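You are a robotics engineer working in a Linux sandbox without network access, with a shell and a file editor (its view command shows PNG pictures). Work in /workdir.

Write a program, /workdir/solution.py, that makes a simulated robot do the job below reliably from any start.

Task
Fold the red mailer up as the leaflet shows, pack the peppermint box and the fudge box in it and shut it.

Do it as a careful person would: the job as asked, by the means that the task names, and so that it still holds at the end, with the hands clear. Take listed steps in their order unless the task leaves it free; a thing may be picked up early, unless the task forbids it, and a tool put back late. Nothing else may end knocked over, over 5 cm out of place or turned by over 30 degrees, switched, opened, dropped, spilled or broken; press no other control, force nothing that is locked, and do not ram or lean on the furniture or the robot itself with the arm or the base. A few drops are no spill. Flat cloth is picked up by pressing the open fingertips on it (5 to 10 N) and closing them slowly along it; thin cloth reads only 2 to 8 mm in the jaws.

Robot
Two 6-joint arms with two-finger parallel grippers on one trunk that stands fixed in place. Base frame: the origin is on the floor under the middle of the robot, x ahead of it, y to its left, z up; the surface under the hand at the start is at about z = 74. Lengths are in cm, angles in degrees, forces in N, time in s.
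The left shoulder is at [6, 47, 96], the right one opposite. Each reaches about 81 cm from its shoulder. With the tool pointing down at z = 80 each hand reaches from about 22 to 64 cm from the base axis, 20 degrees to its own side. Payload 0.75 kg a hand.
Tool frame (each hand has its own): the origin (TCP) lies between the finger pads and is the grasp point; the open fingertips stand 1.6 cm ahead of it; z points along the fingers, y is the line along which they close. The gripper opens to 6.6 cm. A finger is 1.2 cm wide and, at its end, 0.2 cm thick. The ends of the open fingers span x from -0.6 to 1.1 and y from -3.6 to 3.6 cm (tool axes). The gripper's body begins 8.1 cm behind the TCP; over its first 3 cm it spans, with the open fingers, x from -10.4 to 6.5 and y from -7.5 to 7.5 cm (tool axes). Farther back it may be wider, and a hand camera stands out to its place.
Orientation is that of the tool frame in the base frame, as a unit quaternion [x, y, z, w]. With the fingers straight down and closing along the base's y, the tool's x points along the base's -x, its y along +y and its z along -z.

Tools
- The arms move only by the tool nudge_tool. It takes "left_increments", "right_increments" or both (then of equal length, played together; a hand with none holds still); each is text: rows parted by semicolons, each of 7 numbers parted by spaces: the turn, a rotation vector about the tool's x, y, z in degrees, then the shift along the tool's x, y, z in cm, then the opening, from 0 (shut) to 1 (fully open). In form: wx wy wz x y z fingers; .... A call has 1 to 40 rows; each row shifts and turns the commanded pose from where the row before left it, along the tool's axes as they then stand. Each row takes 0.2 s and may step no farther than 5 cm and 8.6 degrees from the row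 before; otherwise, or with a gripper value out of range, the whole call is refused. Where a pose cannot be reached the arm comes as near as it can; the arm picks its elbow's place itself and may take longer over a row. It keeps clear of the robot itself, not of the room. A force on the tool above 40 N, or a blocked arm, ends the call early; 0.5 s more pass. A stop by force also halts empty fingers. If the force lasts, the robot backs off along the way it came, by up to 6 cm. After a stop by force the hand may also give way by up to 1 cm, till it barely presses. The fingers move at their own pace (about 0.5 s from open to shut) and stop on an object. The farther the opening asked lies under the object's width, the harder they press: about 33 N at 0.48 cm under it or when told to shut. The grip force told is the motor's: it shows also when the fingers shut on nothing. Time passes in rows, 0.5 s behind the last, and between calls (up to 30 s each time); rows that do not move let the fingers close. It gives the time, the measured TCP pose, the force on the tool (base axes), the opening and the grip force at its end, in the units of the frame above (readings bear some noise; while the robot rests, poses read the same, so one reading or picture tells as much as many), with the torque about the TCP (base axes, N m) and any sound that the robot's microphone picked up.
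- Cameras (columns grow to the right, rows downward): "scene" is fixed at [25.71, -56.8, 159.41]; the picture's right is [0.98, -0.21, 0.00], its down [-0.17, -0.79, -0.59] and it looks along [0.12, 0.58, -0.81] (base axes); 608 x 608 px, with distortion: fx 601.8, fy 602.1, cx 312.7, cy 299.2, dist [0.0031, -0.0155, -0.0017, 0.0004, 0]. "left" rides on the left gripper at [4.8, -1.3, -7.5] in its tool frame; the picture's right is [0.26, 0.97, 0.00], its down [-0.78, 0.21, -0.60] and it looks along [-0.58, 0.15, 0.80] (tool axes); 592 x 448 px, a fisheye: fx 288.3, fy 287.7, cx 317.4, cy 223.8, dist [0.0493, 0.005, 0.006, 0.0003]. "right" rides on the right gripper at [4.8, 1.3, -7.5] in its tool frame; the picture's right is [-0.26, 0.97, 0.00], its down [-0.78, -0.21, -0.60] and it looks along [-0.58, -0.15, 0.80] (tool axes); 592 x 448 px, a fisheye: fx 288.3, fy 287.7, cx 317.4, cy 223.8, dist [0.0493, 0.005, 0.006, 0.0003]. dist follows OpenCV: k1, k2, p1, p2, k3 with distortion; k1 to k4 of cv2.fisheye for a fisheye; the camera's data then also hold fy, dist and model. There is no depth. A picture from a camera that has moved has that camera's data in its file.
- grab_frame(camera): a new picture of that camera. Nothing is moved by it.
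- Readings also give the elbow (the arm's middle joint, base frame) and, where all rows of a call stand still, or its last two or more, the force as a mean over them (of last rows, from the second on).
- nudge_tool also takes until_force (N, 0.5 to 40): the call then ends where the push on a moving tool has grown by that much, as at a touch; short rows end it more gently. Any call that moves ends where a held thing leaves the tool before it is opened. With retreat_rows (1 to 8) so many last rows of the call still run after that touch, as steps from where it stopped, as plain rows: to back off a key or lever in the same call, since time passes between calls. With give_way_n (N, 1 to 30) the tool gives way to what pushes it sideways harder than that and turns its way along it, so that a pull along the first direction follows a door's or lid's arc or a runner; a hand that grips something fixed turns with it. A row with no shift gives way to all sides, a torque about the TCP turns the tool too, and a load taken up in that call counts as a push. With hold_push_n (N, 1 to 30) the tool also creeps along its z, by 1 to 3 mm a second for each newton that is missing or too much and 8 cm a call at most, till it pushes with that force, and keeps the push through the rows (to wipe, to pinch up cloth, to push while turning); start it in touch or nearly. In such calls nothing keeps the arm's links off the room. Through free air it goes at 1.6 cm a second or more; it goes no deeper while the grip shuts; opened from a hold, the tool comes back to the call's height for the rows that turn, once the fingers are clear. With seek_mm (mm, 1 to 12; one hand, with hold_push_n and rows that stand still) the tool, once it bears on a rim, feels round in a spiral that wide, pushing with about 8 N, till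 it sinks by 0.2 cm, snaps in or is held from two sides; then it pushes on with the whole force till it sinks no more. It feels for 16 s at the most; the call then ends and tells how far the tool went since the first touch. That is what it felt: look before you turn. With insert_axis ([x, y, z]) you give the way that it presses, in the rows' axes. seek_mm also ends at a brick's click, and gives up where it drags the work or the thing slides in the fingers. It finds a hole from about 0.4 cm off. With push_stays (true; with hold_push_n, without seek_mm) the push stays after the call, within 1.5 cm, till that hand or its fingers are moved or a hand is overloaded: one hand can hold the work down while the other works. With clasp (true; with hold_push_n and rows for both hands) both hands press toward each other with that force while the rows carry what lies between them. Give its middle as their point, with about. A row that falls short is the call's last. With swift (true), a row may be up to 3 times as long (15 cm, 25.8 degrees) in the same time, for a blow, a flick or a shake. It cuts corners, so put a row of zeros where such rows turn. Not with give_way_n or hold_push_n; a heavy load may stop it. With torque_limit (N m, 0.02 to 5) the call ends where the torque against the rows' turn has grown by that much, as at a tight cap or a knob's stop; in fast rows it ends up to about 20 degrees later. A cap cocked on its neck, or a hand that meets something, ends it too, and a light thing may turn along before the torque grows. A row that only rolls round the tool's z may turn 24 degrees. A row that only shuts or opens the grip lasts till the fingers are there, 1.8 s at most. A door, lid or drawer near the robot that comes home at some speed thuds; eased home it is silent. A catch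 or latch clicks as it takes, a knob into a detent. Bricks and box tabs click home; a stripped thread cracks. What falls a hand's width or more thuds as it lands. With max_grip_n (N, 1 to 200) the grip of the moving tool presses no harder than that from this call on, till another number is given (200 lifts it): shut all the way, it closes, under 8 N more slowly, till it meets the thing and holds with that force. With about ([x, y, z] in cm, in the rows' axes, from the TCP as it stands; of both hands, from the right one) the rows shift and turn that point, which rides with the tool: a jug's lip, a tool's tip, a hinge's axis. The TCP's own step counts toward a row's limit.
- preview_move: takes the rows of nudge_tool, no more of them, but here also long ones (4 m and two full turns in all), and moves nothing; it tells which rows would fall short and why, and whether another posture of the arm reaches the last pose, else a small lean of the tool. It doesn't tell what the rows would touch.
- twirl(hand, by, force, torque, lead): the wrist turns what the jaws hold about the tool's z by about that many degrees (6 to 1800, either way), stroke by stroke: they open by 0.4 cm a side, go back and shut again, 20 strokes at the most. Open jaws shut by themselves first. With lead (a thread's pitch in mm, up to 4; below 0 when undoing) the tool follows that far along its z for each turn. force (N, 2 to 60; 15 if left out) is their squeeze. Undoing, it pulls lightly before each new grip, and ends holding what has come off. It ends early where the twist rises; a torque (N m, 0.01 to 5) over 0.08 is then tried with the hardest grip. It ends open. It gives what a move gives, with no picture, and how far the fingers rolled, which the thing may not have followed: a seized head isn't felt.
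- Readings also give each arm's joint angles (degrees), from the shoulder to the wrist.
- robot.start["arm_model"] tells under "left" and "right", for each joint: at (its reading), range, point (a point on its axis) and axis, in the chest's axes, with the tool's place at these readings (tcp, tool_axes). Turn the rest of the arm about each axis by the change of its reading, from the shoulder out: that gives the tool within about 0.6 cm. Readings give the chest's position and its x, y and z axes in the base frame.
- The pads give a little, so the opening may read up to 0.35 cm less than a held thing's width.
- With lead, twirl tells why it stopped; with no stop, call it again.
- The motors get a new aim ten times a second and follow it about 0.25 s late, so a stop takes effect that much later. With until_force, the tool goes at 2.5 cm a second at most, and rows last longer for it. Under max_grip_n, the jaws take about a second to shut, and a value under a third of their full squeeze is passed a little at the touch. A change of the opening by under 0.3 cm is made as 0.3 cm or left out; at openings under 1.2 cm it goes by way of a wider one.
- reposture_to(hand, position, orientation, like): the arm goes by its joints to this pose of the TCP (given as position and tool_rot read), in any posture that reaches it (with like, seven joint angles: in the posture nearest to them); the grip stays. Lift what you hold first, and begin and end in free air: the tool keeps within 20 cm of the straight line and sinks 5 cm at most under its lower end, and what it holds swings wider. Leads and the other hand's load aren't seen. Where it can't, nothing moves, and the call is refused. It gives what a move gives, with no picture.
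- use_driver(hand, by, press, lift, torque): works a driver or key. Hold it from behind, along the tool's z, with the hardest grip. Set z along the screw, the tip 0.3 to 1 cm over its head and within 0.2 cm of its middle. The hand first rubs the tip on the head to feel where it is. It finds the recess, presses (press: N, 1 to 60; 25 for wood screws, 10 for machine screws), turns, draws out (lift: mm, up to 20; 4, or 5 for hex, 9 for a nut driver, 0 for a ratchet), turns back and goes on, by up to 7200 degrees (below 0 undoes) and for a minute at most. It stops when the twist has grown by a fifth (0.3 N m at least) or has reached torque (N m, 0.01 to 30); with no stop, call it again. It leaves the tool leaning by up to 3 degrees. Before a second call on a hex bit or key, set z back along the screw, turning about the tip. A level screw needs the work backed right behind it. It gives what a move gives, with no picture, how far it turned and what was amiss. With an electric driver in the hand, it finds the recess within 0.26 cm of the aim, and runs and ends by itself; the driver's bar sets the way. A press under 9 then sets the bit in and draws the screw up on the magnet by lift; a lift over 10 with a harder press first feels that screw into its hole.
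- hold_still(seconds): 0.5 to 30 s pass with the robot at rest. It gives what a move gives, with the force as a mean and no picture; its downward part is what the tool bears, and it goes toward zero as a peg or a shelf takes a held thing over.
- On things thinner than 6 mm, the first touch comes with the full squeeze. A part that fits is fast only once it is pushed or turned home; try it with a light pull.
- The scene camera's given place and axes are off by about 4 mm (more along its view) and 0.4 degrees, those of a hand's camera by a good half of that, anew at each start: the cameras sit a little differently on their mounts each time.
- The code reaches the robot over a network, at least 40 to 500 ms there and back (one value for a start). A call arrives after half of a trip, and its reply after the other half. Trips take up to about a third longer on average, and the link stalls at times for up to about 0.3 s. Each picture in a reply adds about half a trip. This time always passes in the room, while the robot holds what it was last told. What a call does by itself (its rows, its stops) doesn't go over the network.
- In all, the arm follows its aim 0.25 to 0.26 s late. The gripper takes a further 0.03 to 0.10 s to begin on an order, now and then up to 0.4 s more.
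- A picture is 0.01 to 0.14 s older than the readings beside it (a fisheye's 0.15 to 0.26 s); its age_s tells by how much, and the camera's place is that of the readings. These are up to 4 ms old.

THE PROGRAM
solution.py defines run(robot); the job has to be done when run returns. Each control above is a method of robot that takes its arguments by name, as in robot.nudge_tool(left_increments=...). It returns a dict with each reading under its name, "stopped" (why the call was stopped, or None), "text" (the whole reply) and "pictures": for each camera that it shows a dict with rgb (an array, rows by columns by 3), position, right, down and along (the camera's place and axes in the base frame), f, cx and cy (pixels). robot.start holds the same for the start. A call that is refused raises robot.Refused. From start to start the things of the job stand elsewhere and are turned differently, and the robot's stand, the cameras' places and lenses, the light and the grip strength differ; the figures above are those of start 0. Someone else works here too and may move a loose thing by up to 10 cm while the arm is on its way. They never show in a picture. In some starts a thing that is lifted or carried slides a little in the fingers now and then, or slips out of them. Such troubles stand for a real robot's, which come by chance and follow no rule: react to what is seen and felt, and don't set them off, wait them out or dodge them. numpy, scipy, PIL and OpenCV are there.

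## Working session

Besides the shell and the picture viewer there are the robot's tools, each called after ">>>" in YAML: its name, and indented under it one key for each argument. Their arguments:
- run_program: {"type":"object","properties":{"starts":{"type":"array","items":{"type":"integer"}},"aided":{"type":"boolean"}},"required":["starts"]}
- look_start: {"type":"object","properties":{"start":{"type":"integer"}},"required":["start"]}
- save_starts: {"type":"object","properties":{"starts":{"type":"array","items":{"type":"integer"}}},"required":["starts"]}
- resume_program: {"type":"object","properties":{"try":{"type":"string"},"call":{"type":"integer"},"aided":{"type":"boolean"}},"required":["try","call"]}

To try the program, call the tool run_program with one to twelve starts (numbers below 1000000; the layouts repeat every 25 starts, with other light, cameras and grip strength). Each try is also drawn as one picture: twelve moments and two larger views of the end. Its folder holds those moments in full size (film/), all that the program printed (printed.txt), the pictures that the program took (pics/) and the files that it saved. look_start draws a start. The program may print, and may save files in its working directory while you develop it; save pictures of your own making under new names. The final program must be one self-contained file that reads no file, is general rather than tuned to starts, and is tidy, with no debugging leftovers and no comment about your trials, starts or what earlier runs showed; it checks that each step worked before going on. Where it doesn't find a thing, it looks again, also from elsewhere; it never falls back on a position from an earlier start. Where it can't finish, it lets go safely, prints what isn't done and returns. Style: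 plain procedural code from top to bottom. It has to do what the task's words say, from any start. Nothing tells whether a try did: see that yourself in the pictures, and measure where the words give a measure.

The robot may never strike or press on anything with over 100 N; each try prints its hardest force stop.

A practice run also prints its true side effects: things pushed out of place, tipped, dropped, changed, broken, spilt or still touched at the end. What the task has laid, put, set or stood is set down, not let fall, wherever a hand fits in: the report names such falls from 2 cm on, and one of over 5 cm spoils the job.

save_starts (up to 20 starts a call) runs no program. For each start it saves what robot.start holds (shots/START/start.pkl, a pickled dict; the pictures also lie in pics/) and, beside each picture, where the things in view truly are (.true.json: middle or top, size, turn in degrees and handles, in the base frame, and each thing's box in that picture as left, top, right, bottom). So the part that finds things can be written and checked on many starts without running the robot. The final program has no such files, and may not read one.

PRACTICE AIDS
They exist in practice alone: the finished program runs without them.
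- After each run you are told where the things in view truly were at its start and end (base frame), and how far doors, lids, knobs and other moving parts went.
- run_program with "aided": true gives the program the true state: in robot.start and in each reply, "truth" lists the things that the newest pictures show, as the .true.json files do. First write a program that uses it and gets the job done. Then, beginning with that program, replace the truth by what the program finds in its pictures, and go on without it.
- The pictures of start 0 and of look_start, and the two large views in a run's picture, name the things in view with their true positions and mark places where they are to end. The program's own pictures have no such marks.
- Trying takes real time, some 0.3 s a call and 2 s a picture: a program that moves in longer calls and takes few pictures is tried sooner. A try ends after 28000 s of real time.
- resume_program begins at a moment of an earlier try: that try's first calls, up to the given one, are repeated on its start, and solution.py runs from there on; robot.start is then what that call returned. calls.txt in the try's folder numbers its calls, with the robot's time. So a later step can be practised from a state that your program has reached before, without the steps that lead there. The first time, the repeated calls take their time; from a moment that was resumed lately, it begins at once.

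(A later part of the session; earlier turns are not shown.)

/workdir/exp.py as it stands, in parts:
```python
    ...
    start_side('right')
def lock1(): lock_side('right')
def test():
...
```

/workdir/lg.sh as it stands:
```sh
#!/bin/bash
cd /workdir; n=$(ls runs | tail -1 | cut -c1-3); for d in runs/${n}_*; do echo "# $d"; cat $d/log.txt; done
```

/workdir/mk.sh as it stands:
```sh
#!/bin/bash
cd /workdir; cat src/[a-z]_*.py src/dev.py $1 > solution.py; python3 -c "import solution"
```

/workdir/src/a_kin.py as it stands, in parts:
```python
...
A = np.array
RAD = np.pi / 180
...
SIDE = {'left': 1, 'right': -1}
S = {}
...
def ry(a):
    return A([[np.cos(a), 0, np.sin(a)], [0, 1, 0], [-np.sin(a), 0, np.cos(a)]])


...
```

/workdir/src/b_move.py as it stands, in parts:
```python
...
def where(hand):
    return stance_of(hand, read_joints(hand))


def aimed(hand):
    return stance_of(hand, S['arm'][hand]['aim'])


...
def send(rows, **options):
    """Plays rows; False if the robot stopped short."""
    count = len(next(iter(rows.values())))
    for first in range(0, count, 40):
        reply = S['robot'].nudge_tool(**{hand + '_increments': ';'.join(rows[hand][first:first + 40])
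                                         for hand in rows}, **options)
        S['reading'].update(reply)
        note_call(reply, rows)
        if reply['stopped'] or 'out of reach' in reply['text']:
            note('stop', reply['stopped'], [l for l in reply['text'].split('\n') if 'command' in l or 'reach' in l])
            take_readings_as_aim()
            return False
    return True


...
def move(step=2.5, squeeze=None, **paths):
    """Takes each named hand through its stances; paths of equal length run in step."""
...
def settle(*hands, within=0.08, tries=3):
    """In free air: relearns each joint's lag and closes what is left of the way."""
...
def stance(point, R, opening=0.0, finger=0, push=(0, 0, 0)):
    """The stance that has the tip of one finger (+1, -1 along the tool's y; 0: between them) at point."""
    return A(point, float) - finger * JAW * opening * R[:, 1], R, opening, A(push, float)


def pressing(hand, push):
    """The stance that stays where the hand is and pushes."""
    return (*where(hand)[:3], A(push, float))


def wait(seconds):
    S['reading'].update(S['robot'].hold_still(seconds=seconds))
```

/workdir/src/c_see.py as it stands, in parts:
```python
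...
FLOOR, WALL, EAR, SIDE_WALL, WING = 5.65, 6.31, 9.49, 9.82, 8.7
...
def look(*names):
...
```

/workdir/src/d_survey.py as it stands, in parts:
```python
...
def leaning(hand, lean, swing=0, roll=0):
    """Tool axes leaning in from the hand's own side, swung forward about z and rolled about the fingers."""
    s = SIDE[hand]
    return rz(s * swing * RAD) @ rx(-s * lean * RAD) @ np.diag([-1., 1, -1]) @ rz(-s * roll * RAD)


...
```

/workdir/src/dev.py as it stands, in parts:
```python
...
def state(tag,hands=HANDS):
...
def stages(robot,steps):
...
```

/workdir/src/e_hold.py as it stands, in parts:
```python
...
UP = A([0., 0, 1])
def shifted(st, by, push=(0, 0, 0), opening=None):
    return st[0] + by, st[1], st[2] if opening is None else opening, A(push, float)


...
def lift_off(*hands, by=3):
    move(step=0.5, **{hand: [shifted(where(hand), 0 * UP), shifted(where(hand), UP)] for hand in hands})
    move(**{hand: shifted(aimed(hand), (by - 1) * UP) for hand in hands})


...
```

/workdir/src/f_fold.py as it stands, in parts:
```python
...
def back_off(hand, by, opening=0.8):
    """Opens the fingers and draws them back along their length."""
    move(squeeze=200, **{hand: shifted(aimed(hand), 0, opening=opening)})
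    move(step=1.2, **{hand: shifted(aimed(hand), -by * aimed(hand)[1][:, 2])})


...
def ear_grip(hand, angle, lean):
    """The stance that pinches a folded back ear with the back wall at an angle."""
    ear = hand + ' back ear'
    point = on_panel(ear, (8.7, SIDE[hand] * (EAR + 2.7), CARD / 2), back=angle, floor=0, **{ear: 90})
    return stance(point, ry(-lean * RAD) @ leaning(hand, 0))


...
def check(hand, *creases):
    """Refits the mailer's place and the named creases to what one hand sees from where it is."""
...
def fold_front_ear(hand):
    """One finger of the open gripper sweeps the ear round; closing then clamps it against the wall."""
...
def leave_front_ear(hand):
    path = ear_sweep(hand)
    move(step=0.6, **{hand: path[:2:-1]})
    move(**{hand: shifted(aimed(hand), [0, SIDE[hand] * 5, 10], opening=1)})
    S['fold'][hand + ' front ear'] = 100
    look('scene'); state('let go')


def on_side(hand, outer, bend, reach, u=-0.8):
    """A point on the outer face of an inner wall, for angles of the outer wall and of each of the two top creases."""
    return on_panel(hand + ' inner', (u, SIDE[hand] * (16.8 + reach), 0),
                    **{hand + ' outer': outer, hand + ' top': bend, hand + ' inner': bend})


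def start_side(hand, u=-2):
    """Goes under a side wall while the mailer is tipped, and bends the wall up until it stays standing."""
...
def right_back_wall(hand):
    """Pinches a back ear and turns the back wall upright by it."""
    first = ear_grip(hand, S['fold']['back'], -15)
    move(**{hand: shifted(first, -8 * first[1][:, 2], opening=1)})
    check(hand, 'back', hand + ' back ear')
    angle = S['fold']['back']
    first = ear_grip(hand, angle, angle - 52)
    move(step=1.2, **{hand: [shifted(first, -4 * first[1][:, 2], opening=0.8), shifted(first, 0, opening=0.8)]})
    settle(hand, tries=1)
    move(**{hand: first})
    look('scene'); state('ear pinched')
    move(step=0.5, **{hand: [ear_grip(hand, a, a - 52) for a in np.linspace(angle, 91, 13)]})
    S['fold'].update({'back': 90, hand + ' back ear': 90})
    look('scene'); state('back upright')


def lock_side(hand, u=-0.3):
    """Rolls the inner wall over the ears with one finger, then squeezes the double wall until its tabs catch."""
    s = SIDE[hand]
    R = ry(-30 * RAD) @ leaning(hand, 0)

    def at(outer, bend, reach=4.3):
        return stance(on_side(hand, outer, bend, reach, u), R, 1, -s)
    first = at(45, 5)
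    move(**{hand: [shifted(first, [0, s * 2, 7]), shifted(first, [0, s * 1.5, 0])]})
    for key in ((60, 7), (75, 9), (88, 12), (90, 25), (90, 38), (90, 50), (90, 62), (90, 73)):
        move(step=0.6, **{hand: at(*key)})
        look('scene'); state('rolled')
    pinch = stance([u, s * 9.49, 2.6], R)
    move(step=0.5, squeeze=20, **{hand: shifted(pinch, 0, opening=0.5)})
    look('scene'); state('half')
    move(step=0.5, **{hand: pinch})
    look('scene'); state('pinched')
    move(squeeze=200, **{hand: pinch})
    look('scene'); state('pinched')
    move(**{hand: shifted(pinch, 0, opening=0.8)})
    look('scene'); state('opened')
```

>>> resume_program:
  try: "048_start7"
  call: 312
  aided: true

```text
start 7: the program ran to its end; ended at 623 s after 25 calls; force stops 0; side effects: post box left back ear is still touched; post box right side is still touched; post box right inner is still touched; picture: runs/049_start7/film.png
truly, at the start (base frame, cm): red mailer middle [35.3, -4.2, 74.1], turned -81.0 degrees; peppermint box middle [45.3, 26.8, 74.8], turned -57.0 degrees; red mailer inside top [35.7, -4.2, 74.3], turned -81.0 degrees; fudge box middle [53.4, -30.3, 74.9], turned 10.0 degrees; red mailer right wall top middle [38.0, -20.5, 74.1], turned to 0.0 degrees (shut 90.0, open 0.0); red mailer right inner wall middle [38.6, -23.9, 74.1], turned to 0.0 degrees (shut 90.0, open 0.0); red mailer right outer wall middle [37.4, -17.1, 74.1], turned to -0.0 degrees (shut 90.0, open 0.0); red mailer right front ear middle [28.7, -17.5, 74.1], turned to -0.0 degrees (shut 90.0, open 0.0); red mailer right back ear middle [45.8, -14.7, 74.1], turned to 0.0 degrees (shut 90.0, open 0.0); red mailer left front ear middle [24.8, 6.2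, 74.1], turned to -0.0 degrees (shut 90.0, open 0.0); red mailer left wall top middle [32.6, 12.0, 74.1], turned to 0.0 degrees (shut 90.0, open 0.0); red mailer left outer wall middle [33.2, 8.6, 74.1], turned to -0.0 degrees (shut 90.0, open 0.0); red mailer left inner wall middle [32.0, 15.4, 74.1], turned to 0.0 degrees (shut 90.0, open 0.0); red mailer front wall middle [26.6, -5.7, 74.1], turned to 0.0 degrees (shut 90.0, open 0.0); red mailer left back ear middle [41.9, 9.0, 74.1], turned to 0.0 degrees (shut 90.0, open 0.0); red mailer back wall middle [44.0, -2.8, 74.1], turned to -0.0 degrees (shut 90.0, open 0.0)
truly, at the end (base frame, cm): red mailer middle [35.3, 1.5, 74.2], turned -77.0 degrees; peppermint box middle [45.3, 26.8, 74.8], turned -57.0 degrees; red mailer inside top [35.7, 1.6, 74.3], turned -77.0 degrees; fudge box middle [53.4, -30.3, 74.9], turned 10.0 degrees; red mailer right inner wall middle [37.4, -7.4, 77.6], turned to 104.3 degrees (shut 90.0, open 0.0); red mailer right outer wall middle [37.6, -8.0, 77.4], turned to 89.8 degrees (shut 90.0, open 0.0); red mailer left back ear middle [36.1, 11.6, 77.2], turned to 86.7 degrees (shut 90.0, open 0.0); red mailer right front ear middle [34.4, -8.5, 77.3], turned to 89.5 degrees (shut 90.0, open 0.0); red mailer right wall top middle [37.5, -7.7, 80.6], turned to 75.9 degrees (shut 90.0, open 0.0); red mailer left outer wall middle [32.3, 14.2, 74.2], turned to 0.6 degrees (shut 90.0, open 0.0); red mailer left wall top middle [31.5, 17.6, 74.2], turned to 1.0 degrees (shut 90.0, open 0.0); red mailer left front ear middle [26.9, 11.9, 77.2], turned to -1.0 degrees (shut 90.0, open 0.0); red mailer left lid wing middle [38.3, 13.6, 86.0], turned to 0.3 degrees (shut 90.0, open 0.0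); red mailer back wall middle [40.8, 2.8, 77.3], turned to 89.9 degrees (shut 90.0, open 0.0); red mailer right lid wing middle [43.4, -7.9, 86.0], turned to 0.1 degrees (shut 90.0, open 0.0); red mailer front wall middle [29.7, 0.2, 77.3], turned to 89.1 degrees (shut 90.0, open 0.0)
truly, parts that move: red mailer right wall top turns from 90 (shut) to 0 (open) degrees: 0 at the start, 0 to 76.1 on the way, 75.9 at the end; red mailer right inner wall turns from 90 (shut) to 0 (open) degrees: 0 at the start, 0 to 112.9 on the way, 104.3 at the end; red mailer right outer wall turns from 90 (shut) to 0 (open) degrees: -0 at the start, -0 to 90.4 on the way, 89.8 at the end; red mailer right front ear turns from 90 (shut) to 0 (open) degrees: -0 at the start, -0 to 89.9 on the way, 89.5 at the end; red mailer right back ear turns from 90 (shut) to 0 (open) degrees: 0 at the start, 0 to 0 on the way, 0 at the end; red mailer left front ear turns from 90 (shut) to 0 (open) degrees: -0 at the start, -1.1 to -0 on the way, -1 at the end; red mailer left wall top turns from 90 (shut) to 0 (open) degrees: 0 at the start, 0 to 1.2 on the way, 1 at the end; red mailer left outer wall turns from 90 (shut) to 0 (open) degrees: -0 at the start, -0 to 0.9 on the way, 0.6 at the end
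```

```bash
cd /workdir && ./lg.sh | cut -c1-200
```

```text
# runs/049_start7
from 048_start7/ck_595.2.pkl 0.03
closed M(-0.3,-0.4,0.2,y2,t0) B=90 F=90 lbe=87 lfe=-1 lt=1 rfe=90 ri=112 ro=90 rt=67 |r 0.2,-9.8,3.7 e-0.2,0.0,-0.3 f13 w0.83 
down 0.3 M(-0.3,-0.4,0.1,y2,t0) B=90 F=90 lbe=87 lfe=-1 lt=1 rfe=90 ri=112 ro=90 rt=68 |r 0.3,-9.8,3.6 e-0.1,-0.0,0.1 f16 w0.83 
down -0.3 M(-0.3,-0.4,0.1,y2,t0) B=90 F=90 lbe=87 lfe=-1 lt=1 rfe=90 ri=112 ro=90 rt=68 |r 0.3,-9.8,3.6 e-0.1,0.0,0.6 f26 w0.83 
closed M(-0.2,-0.5,0.2,y2,t0) B=90 F=89 lbe=87 lfe=-1 lt=1 rfe=90 ri=111 ro=90 rt=69 |r 0.3,-9.9,3.7 e-0.1,-0.1,-0.3 f5 w0.88 
down 0.3 M(-0.2,-0.5,0.1,y2,t0) B=90 F=89 lbe=86 lfe=-1 lt=1 rfe=90 ri=106 ro=90 rt=74 |r 0.3,-10.0,3.1 e-0.1,-0.1,-0.4 f15 w0.91 
down -0.3 M(-0.2,-0.5,0.1,y2,t0) B=90 F=89 lbe=86 lfe=-1 lt=1 rfe=90 ri=104 ro=90 rt=76 |r 0.1,-10.0,2.3 e-0.3,-0.2,-0.6 f14 w0.91 
== test3 done, call 337, t=623 M(-0.2,-0.5,0.2,y2,t0) B=90 F=89 lbe=87 lfe=-1 lt=1 rfe=90 ri=104 ro=90 rt=76 |l 2.6,9.6,2.9 e-0.3,0.2,-0.2 f5 w0.18 |r 0.2,-10.0,2.4 e0.0,0.0,0.1 f7 w0.88 
```

```bash
cd /workdir && python3 - <<'E'
s=open('exp.py').read()
a=s.index('def run')
s=s[:a]+'''def test4():
    hand='right'
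    pinch=aimed(hand)
    for grip,push in ((13,16),(18,22)):
        move(**{hand:shifted(pinch,0,opening=.2)})
        look('scene'); state('open',[hand])
        move(step=.5,**{hand:shifted(pinch,1.3*UP,opening=.2)})
        look('scene'); state('up',[hand])
        move(squeeze=grip,**{hand:shifted(pinch,1.3*UP,opening=0)})
        look('scene'); state('closed %.0f'%S['reading']['right_grip_force'],[hand])
        for dz in (0.9,0.5):
            move(step=.05,**{hand:shifted(pinch,dz*UP,push=-push*UP)})
            look('scene'); state('down %s'%dz,[hand])
        move(**{hand:pressing(hand,0*UP)})
def run(robot): stages(robot,[survey,first_drag,ear1,ear2,back1,front1,ear3,back2,side1,lock1,test,test2,test3,test4])
'''
open('exp.py','w').write(s)
E
./mk.sh exp.py
```

```text
(no output)
```

>>> resume_program:
  try: "049_start7"
  call: 337
  aided: true

```text
start 7: the program ran to its end; ended at 659 s after 33 calls; force stops 0; side effects: post box left back ear is still touched; post box right side is still touched; post box right inner is still touched; picture: runs/050_start7/film.png
truly, at the start (base frame, cm): red mailer middle [35.3, -4.2, 74.1], turned -81.0 degrees; peppermint box middle [45.3, 26.8, 74.8], turned -57.0 degrees; red mailer inside top [35.7, -4.2, 74.3], turned -81.0 degrees; fudge box middle [53.4, -30.3, 74.9], turned 10.0 degrees; red mailer right wall top middle [38.0, -20.5, 74.1], turned to 0.0 degrees (shut 90.0, open 0.0); red mailer right inner wall middle [38.6, -23.9, 74.1], turned to 0.0 degrees (shut 90.0, open 0.0); red mailer right outer wall middle [37.4, -17.1, 74.1], turned to -0.0 degrees (shut 90.0, open 0.0); red mailer right front ear middle [28.7, -17.5, 74.1], turned to -0.0 degrees (shut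 90.0, open 0.0); red mailer right back ear middle [45.8, -14.7, 74.1], turned to 0.0 degrees (shut 90.0, open 0.0); red mailer left front ear middle [24.8, 6.2, 74.1], turned to -0.0 degrees (shut 90.0, open 0.0); red mailer left wall top middle [32.6, 12.0, 74.1], turned to 0.0 degrees (shut 90.0, open 0.0); red mailer left outer wall middle [33.2, 8.6, 74.1], turned to -0.0 degrees (shut 90.0, open 0.0); red mailer left inner wall middle [32.0, 15.4, 74.1], turned to 0.0 degrees (shut 90.0, open 0.0); red mailer front wall middle [26.6, -5.7, 74.1], turned to 0.0 degrees (shut 90.0, open 0.0); red mailer left back ear middle [41.9, 9.0, 74.1], turned to 0.0 degrees (shut 90.0, open 0.0); red mailer back wall middle [44.0, -2.8, 74.1], turned to -0.0 degrees (shut 90.0, open 0.0)
truly, at the end (base frame, cm): red mailer middle [35.3, 1.5, 74.1], turned -77.0 degrees; peppermint box middle [45.3, 26.8, 74.8], turned -57.0 degrees; red mailer inside top [35.7, 1.6, 74.3], turned -77.0 degrees; fudge box middle [53.4, -30.3, 74.9], turned 10.0 degrees; red mailer left back ear middle [36.2, 11.6, 77.2], turned to 86.5 degrees (shut 90.0, open 0.0); red mailer right inner wall middle [37.5, -7.4, 77.5], turned to 100.2 degrees (shut 90.0, open 0.0); red mailer right outer wall middle [37.6, -8.0, 77.3], turned to 89.8 degrees (shut 90.0, open 0.0); red mailer right wall top middle [37.5, -7.7, 80.5], turned to 80.1 degrees (shut 90.0, open 0.0); red mailer right front ear middle [34.3, -8.5, 77.3], turned to 89.5 degrees (shut 90.0, open 0.0); red mailer right back ear middle [40.6, -7.0, 77.2], turned to 89.5 degrees (shut 90.0, open 0.0); red mailer left outer wall middle [32.3, 14.2, 74.2], turned to 0.6 degrees (shut 90.0, open 0.0); red mailer left wall top middle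 [31.5, 17.6, 74.2], turned to 1.0 degrees (shut 90.0, open 0.0); red mailer left front ear middle [26.9, 11.9, 77.2], turned to -1.0 degrees (shut 90.0, open 0.0); red mailer left lid wing middle [38.3, 13.6, 86.0], turned to 0.3 degrees (shut 90.0, open 0.0); red mailer right lid wing middle [43.4, -7.9, 86.0], turned to 0.1 degrees (shut 90.0, open 0.0); red mailer back wall middle [40.8, 2.8, 77.3], turned to 89.9 degrees (shut 90.0, open 0.0)
truly, parts that move: red mailer right wall top turns from 90 (shut) to 0 (open) degrees: 0 at the start, 0 to 80.1 on the way, 80.1 at the end; red mailer right inner wall turns from 90 (shut) to 0 (open) degrees: 0 at the start, 0 to 112.5 on the way, 100.2 at the end; red mailer right outer wall turns from 90 (shut) to 0 (open) degrees: -0 at the start, -0 to 90.4 on the way, 89.8 at the end; red mailer right front ear turns from 90 (shut) to 0 (open) degrees: -0 at the start, -0 to 89.9 on the way, 89.5 at the end; red mailer right back ear turns from 90 (shut) to 0 (open) degrees: 0 at the start, 0 to 89.9 on the way, 89.5 at the end; red mailer left front ear turns from 90 (shut) to 0 (open) degrees: -0 at the start, -1 to -0 on the way, -1 at the end; red mailer left wall top turns from 90 (shut) to 0 (open) degrees: 0 at the start, 0 to 1.1 on the way, 1 at the end; red mailer left outer wall turns from 90 (shut) to 0 (open) degrees: -0 at the start, -0 to 0.7 on the way, 0.6 at the end
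```

```bash
cd /workdir && ./lg.sh | cut -c1-200
```

```text
# runs/050_start7
from 049_start7/ck_623.0.pkl 0.05
open M(-0.2,-0.5,0.1,y2,t0) B=90 lbe=87 lfe=-1 lt=1 rbe=90 rfe=90 ri=104 ro=90 rt=75 |r 0.2,-9.9,2.4 e0.0,0.1,0.1 f6 
up M(-0.2,-0.5,0.1,y2,t0) B=90 lbe=87 lfe=-1 lt=1 rbe=90 rfe=90 ri=104 ro=90 rt=75 |r 0.2,-10.0,3.6 e0.0,-0.0,-0.1 f11 
closed 20 M(-0.2,-0.5,0.2,y2,t0) B=90 lbe=87 lfe=-1 lt=1 rbe=90 rfe=90 ri=106 ro=90 rt=74 |r 0.1,-9.9,3.7 e-0.0,0.1,0.0 f13 w0.86 
down 0.9 M(-0.3,-0.5,0.1,y2,t0) B=90 lbe=87 lfe=-1 lt=1 rbe=90 rfe=90 ri=105 ro=90 rt=76 |r 0.1,-10.0,3.5 e-0.1,0.0,0.3 f22 w0.86 
down 0.5 M(-0.3,-0.4,0.1,y2,t0) B=90 lbe=87 lfe=-1 lt=1 rbe=90 rfe=90 ri=104 ro=90 rt=77 |r 0.1,-9.9,3.5 e-0.1,0.1,0.7 f27 w0.86 
open M(-0.2,-0.4,0.1,y2,t0) B=90 lbe=87 lfe=-1 lt=1 rbe=90 rfe=90 ri=103 ro=90 rt=76 |r 0.2,-10.0,2.4 e0.0,-0.0,0.0 f9 
up M(-0.2,-0.5,0.1,y2,t0) B=90 lbe=87 lfe=-1 lt=1 rbe=90 rfe=90 ri=106 ro=90 rt=72 |r 0.1,-10.1,3.5 e-0.0,-0.1,-0.1 f10 
closed 18 M(-0.2,-0.5,0.2,y2,t0) B=90 lbe=86 lfe=-1 lt=1 rbe=90 rfe=90 ri=108 ro=90 rt=72 |r 0.1,-10.0,3.6 e-0.0,0.0,-0.0 f5 w0.86 
down 0.9 M(-0.2,-0.5,0.1,y2,t0) B=90 lbe=86 lfe=-1 lt=1 rbe=90 rfe=90 ri=104 ro=90 rt=76 |r 0.1,-10.0,3.5 e-0.1,-0.0,0.3 f27 w0.86 
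ODD 366 {'heard': 'click, click'}
down 0.5 M(-0.2,-0.5,0.1,y2,t0) B=90 lbe=86 lfe=-1 lt=1 rbe=90 rfe=90 ri=100 ro=90 rt=80 |r 0.1,-10.0,3.4 e-0.1,0.0,0.6 f31 w0.86 
== test4 done, call 370, t=659 M(-0.2,-0.5,0.1,y2,t0) B=90 lbe=86 lfe=-1 lt=1 rbe=90 rfe=90 ri=100 ro=90 rt=80 |l 2.7,9.7,2.9 e-0.2,0.2,-0.2 f5 w0.18 |r 0.1,-10.0,3.4 e0.0,0.0,0.0 f10 w0.86 
```

```bash
cd /workdir
python3 - <<'E'
p='src/b_move.py'; s=open(p).read()
s=s.replace("""        S['reading'].update(reply)
        note_call""","""        S['reading'].update(reply)
        S['clicks'] = S.get('clicks', 0) + (reply.get('heard') or '').count('click')
        note_call""")
open(p,'w').write(s)
p='src/f_fold.py'; s=open(p).read()
a=s.index('def lock_side')
s=s[:a]+'''def wall_grip(hand, height, opening=0.0):
    """The stance that pinches a double side wall."""
    return stance([-0.3, SIDE[hand] * EAR, height], ry(-30 * RAD) @ leaning(hand, 0), opening)


def roll_side(hand):
    """Rolls the inner wall over the ears with one finger and closes lightly on the double wall."""
    s, R = SIDE[hand], wall_grip(hand, 0)[1]

    def at(outer, bend, reach=4.3):
        return stance(on_side(hand, outer, bend, reach, -0.3), R, 1, -s)
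    first = at(42, 3)
    move(**{hand: [shifted(first, [0, s * 2.5, 7]), shifted(first, [0, s * 2.5, 0])]})
    for part in (((60, 7), (75, 9), (88, 12), (90, 25)), ((90, 38), (90, 50), (90, 62), (90, 71))):
        move(step=0.6, **{hand: [at(*key) for key in part]})
        look('scene'); state('rolled')
    move(step=0.3, squeeze=9, **{hand: [wall_grip(hand, 3.5, 0.5), wall_grip(hand, 3.7, 0.25)]})
    move(**{hand: wall_grip(hand, 3.7, 0.12)})
    S['fold'].update({hand + ' outer': 90, hand + ' top': 70, hand + ' inner': 110, hand + ' front ear': 90,
                      hand + ' back ear': 90})
    look('scene'); state('pinched %.0f %.2f' % (S['reading'][hand + '_grip_force'], S['reading'][hand + '_width']))


def square_walls(hand):
    """While the other hand clamps the first side wall: pushes the front wall upright, then takes the back ear again."""
    s, R = SIDE[hand], leaning(hand, 25, 0, 90)
    back_off(hand, 7)
    S['fold'].update({'front': 83, 'back': 83})
    move(**{hand: stance((-8.5, s * 8, 14), R, 1, -s)})
    check(hand, 'front', 'back')
    before = stance((-8, s * 3.5, 4.5), R, 0.75, -s)
    move(**{hand: before})
    move(step=0.3, **{hand: shifted(before, [2.1, 0, 0])})
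    look('scene', hand); state('front pushed')
    move(**{hand: [before, shifted(before, [0, s * 3, 7])]})
    S['fold']['front'] = 90
    right_back_wall(hand)


def seat_side(hand):
    """Strokes the inner wall down so that its tabs enter the slots, then presses on the wall's top till they click."""
    S['clicks'] = 0
    grip = shifted(where(hand), 0)
    move(step=0.1, **{hand: [shifted(grip, -0.3 * UP, push=-12 * UP), shifted(grip, -1.3 * UP, push=-12 * UP)]})
    look('scene'); state('stroked %d' % S['clicks'])
    move(**{hand: pressing(hand, 0 * UP)})
    top = A([0.3, where(hand)[0][1] - SIDE[hand] * 0.1, 6.75])
    move(squeeze=200, **{hand: shifted(aimed(hand), 0, opening=0.5)})
    move(step=1, **{hand: stance(top + 2 * UP, grip[1], 0.5)})
    look('scene'); state('released')
    move(**{hand: stance(top + 2 * UP, grip[1], 0.04)})
    settle(hand, tries=2)
    move(step=0.15, **{hand: stance(top - 0.1 * UP, grip[1], 0.04)})
    look('scene'); state('on top')
    for push in (8, 14, 20):
        move(step=0.05, **{hand: pressing(hand, -push * UP)})
        look('scene'); state('pressed %d' % S['clicks'])
    lift_off(hand)
    S['fold'].update({hand + ' top': 85, hand + ' inner': 95})
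    look('scene'); state('off')
'''
s=s.replace("    first = ear_grip(hand, S['fold']['back'], -15)\n","    first = ear_grip(hand, S['fold']['back'], max(S['fold']['back'] - 52, -15))\n")
open(p,'w').write(s)
s=open('exp.py').read()
a=s.index('def lock1')
s=s[:a]+'''def roll1(): roll_side('right')
def square(): square_walls('left')
def seat1(): seat_side('right')
def ear4():
    move(**{'right':shifted(wall_grip('right',3,1),0)})
    move(right=wall_grip('right',3))
    back_off('left',7)
    S['fold']['left back ear']=95
    fold_front_ear('left')
    wait(3)
    leave_front_ear('left')
def side2():
    check('left','left front ear','left back ear')
    start_side('left')
def roll2(): roll_side('left')
def seat2(): seat_side('left')
def run(robot): stages(robot,[survey,first_drag,ear1,ear2,back1,front1,ear3,back2,side1,roll1,square,seat1,ear4,side2,roll2,seat2])
'''
s=s.replace("""    move(**{'right':shifted(wall_grip('right',3,1),0)})
""","""    move(right=[wall_grip('right',9,.8),wall_grip('right',3,.8)])
""")
open('exp.py','w').write(s)
E
./mk.sh exp.py
```

```text
(no output)
```

>>> resume_program:
  try: "045_start7"
  call: 225
  aided: true

```text
start 7: the program ran to its end; ended at 605 s after 71 calls; force stops 0; side effects: post box right side is still touched; post box right inner is still touched; picture: runs/051_start7/film.png
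truly, at the start (base frame, cm): red mailer middle [35.3, -4.2, 74.1], turned -81.0 degrees; peppermint box middle [45.3, 26.8, 74.8], turned -57.0 degrees; red mailer inside top [35.7, -4.2, 74.3], turned -81.0 degrees; fudge box middle [53.4, -30.3, 74.9], turned 10.0 degrees; red mailer right wall top middle [38.0, -20.5, 74.1], turned to 0.0 degrees (shut 90.0, open 0.0); red mailer right inner wall middle [38.6, -23.9, 74.1], turned to 0.0 degrees (shut 90.0, open 0.0); red mailer right outer wall middle [37.4, -17.1, 74.1], turned to -0.0 degrees (shut 90.0, open 0.0); red mailer right front ear middle [28.7, -17.5, 74.1], turned to -0.0 degrees (shut 90.0, open 0.0); red mailer right back ear middle [45.8, -14.7, 74.1], turned to 0.0 degrees (shut 90.0, open 0.0); red mailer left front ear middle [24.8, 6.2, 74.1], turned to -0.0 degrees (shut 90.0, open 0.0); red mailer left wall top middle [32.6, 12.0, 74.1], turned to 0.0 degrees (shut 90.0, open 0.0); red mailer left outer wall middle [33.2, 8.6, 74.1], turned to -0.0 degrees (shut 90.0, open 0.0); red mailer left inner wall middle [32.0, 15.4, 74.1], turned to 0.0 degrees (shut 90.0, open 0.0); red mailer front wall middle [26.6, -5.7, 74.1], turned to 0.0 degrees (shut 90.0, open 0.0); red mailer left back ear middle [41.9, 9.0, 74.1], turned to 0.0 degrees (shut 90.0, open 0.0); red mailer back wall middle [44.0, -2.8, 74.1], turned to -0.0 degrees (shut 90.0, open 0.0)
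truly, at the end (base frame, cm): red mailer middle [35.4, 2.0, 74.1], turned -77.0 degrees; peppermint box middle [45.3, 26.8, 74.8], turned -57.0 degrees; red mailer inside top [35.8, 2.1, 74.3], turned -77.0 degrees; fudge box middle [53.4, -30.3, 74.9], turned 10.0 degrees; red mailer right inner wall middle [37.4, -7.0, 77.5], turned to 100.2 degrees (shut 90.0, open 0.0); red mailer right outer wall middle [37.6, -7.6, 77.3], turned to 90.0 degrees (shut 90.0, open 0.0); red mailer right front ear middle [34.3, -8.0, 77.3], turned to 89.6 degrees (shut 90.0, open 0.0); red mailer right wall top middle [37.5, -7.3, 80.5], turned to 80.2 degrees (shut 90.0, open 0.0); red mailer right back ear middle [40.5, -6.6, 77.1], turned to 89.6 degrees (shut 90.0, open 0.0); red mailer left front ear middle [27.1, 12.4, 77.2], turned to -1.0 degrees (shut 90.0, open 0.0); red mailer right lid wing middle [43.4, -7.5, 86.0], turned to 0.1 degrees (shut 90.0, open 0.0); red mailer front wall middle [29.8, 0.7, 77.3], turned to 88.0 degrees (shut 90.0, open 0.0); red mailer back wall middle [40.9, 3.2, 77.3], turned to 90.4 degrees (shut 90.0, open 0.0); red mailer left wall top middle [31.8, 18.1, 74.2], turned to 1.0 degrees (shut 90.0, open 0.0); red mailer left outer wall middle [32.5, 14.7, 74.2], turned to 0.6 degrees (shut 90.0, open 0.0); red mailer lid middle [40.9, 3.2, 85.9], turned to -1.0 degrees (shut 90.0, open 0.0)
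truly, parts that move: red mailer right wall top turns from 90 (shut) to 0 (open) degrees: 0 at the start, 0 to 80.2 on the way, 80.2 at the end; red mailer right inner wall turns from 90 (shut) to 0 (open) degrees: 0 at the start, 0 to 112.4 on the way, 100.2 at the end; red mailer right outer wall turns from 90 (shut) to 0 (open) degrees: -0 at the start, -0 to 90.8 on the way, 90 at the end; red mailer right front ear turns from 90 (shut) to 0 (open) degrees: -0 at the start, -13.2 to 172 on the way, 89.6 at the end; red mailer right back ear turns from 90 (shut) to 0 (open) degrees: 0 at the start, 0 to 103.2 on the way, 89.6 at the end; red mailer left front ear turns from 90 (shut) to 0 (open) degrees: -0 at the start, -13.2 to 0.2 on the way, -1 at the end; red mailer left wall top turns from 90 (shut) to 0 (open) degrees: 0 at the start, 0 to 1.5 on the way, 1 at the end; red mailer left outer wall turns from 90 (shut) to 0 (open) degrees: -0 at the start, -0 to 2.5 on the way, 0.6 at the end
```

```bash
cd /workdir && ./lg.sh | sed -E 's/ l(fe|t|o)=-?[12] / /g; s/ l(fe|t|o)=-?[12] / /g' | cut -c1-190
```

```text
# runs/051_start7
from 045_start7/ck_489.9.pkl 0.04
rolled M(-0.2,-0.4,0.2,y-4,t0) B=90 lbe=94 rbe=103 rfe=104 ri=12 ro=91 rt=44 |l 3.4,9.1,3.3 e0.2,-0.2,0.1 f3 w0.18 |r -0.2,-10.1,9.7 e0.1,-0.4,-0.2 f15 
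rolled M(-0.2,-0.4,0.2,y-4,t0) B=90 lbe=94 rbe=97 rfe=92 ri=62 ro=89 rt=80 |l 3.4,9.1,3.2 e0.2,-0.2,0.1 f2 w0.18 |r -0.0,-9.7,3.5 e0.3,0.0,0.1 f8 
pinched 8 1.56 M(-0.1,-0.5,0.2,y-3,t0) B=90 lbe=93 rbe=92 rfe=92 ri=94 ro=90 rt=75 |l 3.4,9.1,3.2 e0.2,-0.2,0.1 f4 w0.18 |r 0.0,-9.6,3.8 e0.3,-0.1,0.1 f3 w1.56 
== roll1 done, call 237, t=518 M(-0.1,-0.5,0.3,y-3,t1) B=90 lbe=93 rbe=92 rfe=92 ri=95 ro=90 rt=75 |l 3.4,9.1,3.2 e0.2,-0.2,0.1 f4 w0.18 |r 0.0,-9.5,3.8 e0.3,-0.1,0.1 f2 w1.56 
fit 0.88 place [35.46  1.75 10.7 ] F=79 B=82 lbe=90 rfe=90 rbe=90 ro=90 rt=70 ri=110
   M(-0.1,-0.1,0.3,y0,t1) B=82 F=82 L=-1 lbe=93 rbe=90 rfe=90 ri=111 ro=90 rt=69 
front pushed M(0.5,-0.3,0.4,y-2,t1) B=82 F=91 L=-1 lbe=93 rbe=90 ri=112 ro=90 rt=68 |l -8.8,3.3,4.7 e-0.4,-0.2,0.2 f17 |r 0.7,-9.7,4.0 e0.4,-0.1,0.3 f7 
fit 0.84 place [35.56  2.1  11.56] F=90 B=82 lbe=91 rfe=90 rbe=90 ro=90 rt=70 ri=110
   M(-0.2,-0.4,0.5,y-1,t1) B=82 F=91 L=-1 lbe=93 rbe=90 ri=112 ro=90 rt=68 
ear pinched M(-0.2,-0.4,0.6,y-1,t1) B=82 F=91 lbe=91 rbe=90 ri=112 ro=90 rt=68 |l 3.5,9.5,3.5 e0.1,-0.0,-0.1 f12 w0.18 |r 0.3,-9.7,4.2 e0.3,0.2,0.5 f2 
back upright M(-0.3,-0.2,0.5,y0,t2) B=90 F=91 lbe=90 rbe=90 ri=112 ro=90 rt=68 |l 2.8,9.6,3.1 e-0.1,0.2,-0.0 f6 w0.18 |r 0.3,-9.6,4.2 e0.3,0.3,0.5 f3 
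== square done, call 260, t=554 M(-0.3,-0.2,0.5,y0,t2) B=90 F=91 lbe=90 rbe=90 ri=112 ro=90 rt=68 |l 2.8,9.7,3.1 e-0.1,0.2,-0.1 f6 w0.18 |r 0.3,-9.6,4.2 e0.3,0.3,0.5 f4 
stroked 0 M(-0.4,-0.2,0.2,y0,t0) B=91 F=91 lbe=89 rbe=90 ri=103 ro=90 rt=77 |l 2.7,9.8,2.9 e-0.2,0.3,-0.2 f3 w0.18 |r 0.4,-9.6,3.3 e0.1,0.0,0.4 f25 
released M(-0.3,-0.1,0.1,y0,t0) B=91 lbe=89 rbe=90 ri=102 ro=90 rt=77 |l 2.7,9.8,2.9 e-0.2,0.4,-0.3 f6 w0.18 |r 0.3,-9.7,8.3 e0.0,-0.2,-0.4 f9 
on top M(-0.3,-0.1,0.1,y1,t0) B=91 lbe=88 rbe=90 rfe=90 ri=100 ro=90 rt=80 |l 2.7,9.9,2.9 e-0.2,0.4,-0.2 f6 w0.18 |r 0.5,-9.3,7.2 e0.2,0.1,0.5 f13 w0.36 
pressed 0 M(-0.3,-0.1,0.1,y1,t0) B=91 lbe=88 rbe=91 ri=100 ro=90 rt=80 |l 2.7,9.9,2.9 e-0.2,0.4,-0.2 f5 w0.18 |r 0.5,-9.3,7.2 e0.0,0.0,-0.0 f15 w0.36 
pressed 0 M(-0.3,-0.1,0.1,y1,t0) B=91 lbe=88 rbe=91 ri=100 ro=90 rt=80 |l 2.7,9.9,2.9 e-0.2,0.4,-0.2 f5 w0.18 |r 0.5,-9.3,7.2 e0.0,-0.0,-0.0 f21 w0.36 
pressed 0 M(-0.3,-0.1,0.1,y1,t0) B=91 lbe=88 rbe=91 ri=100 ro=90 rt=80 |l 2.7,9.9,2.9 e-0.2,0.4,-0.3 f6 w0.18 |r 0.5,-9.3,7.2 e0.0,-0.0,-0.0 f27 w0.36 
off M(-0.2,-0.1,0.1,y1,t0) B=91 L=-1 lbe=88 rbe=90 ri=100 ro=90 rt=79 |l 2.7,9.9,2.9 e-0.2,0.4,-0.2 f5 w0.18 |r 0.4,-9.2,10.2 e-0.1,0.1,0.1 f8 w0.34 
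== seat1 done, call 288, t=588 M(-0.2,-0.1,0.1,y1,t0) B=91 L=-1 lbe=88 rbe=90 ri=100 ro=90 rt=79 |l 2.7,9.9,2.9 e-0.2,0.4,-0.2 f5 w0.18 |r 0.5,-9.2,10.4 e-0.1,0.2,0.2 f8 w0.34 
fit 0.70 place [35.78  2.1  14.05] F=92 B=91 lbe=95 rfe=90 rbe=90 ro=90 rt=85 ri=95
   M(-0.4,-0.0,0.1,y-1,t0) B=90 F=88 L=-1 rbe=90 rfe=90 ri=100 ro=90 rt=80 
TROUBLE the left arm cannot take a posture: [ 61.  18. 136. 116.   7.  51.]
```

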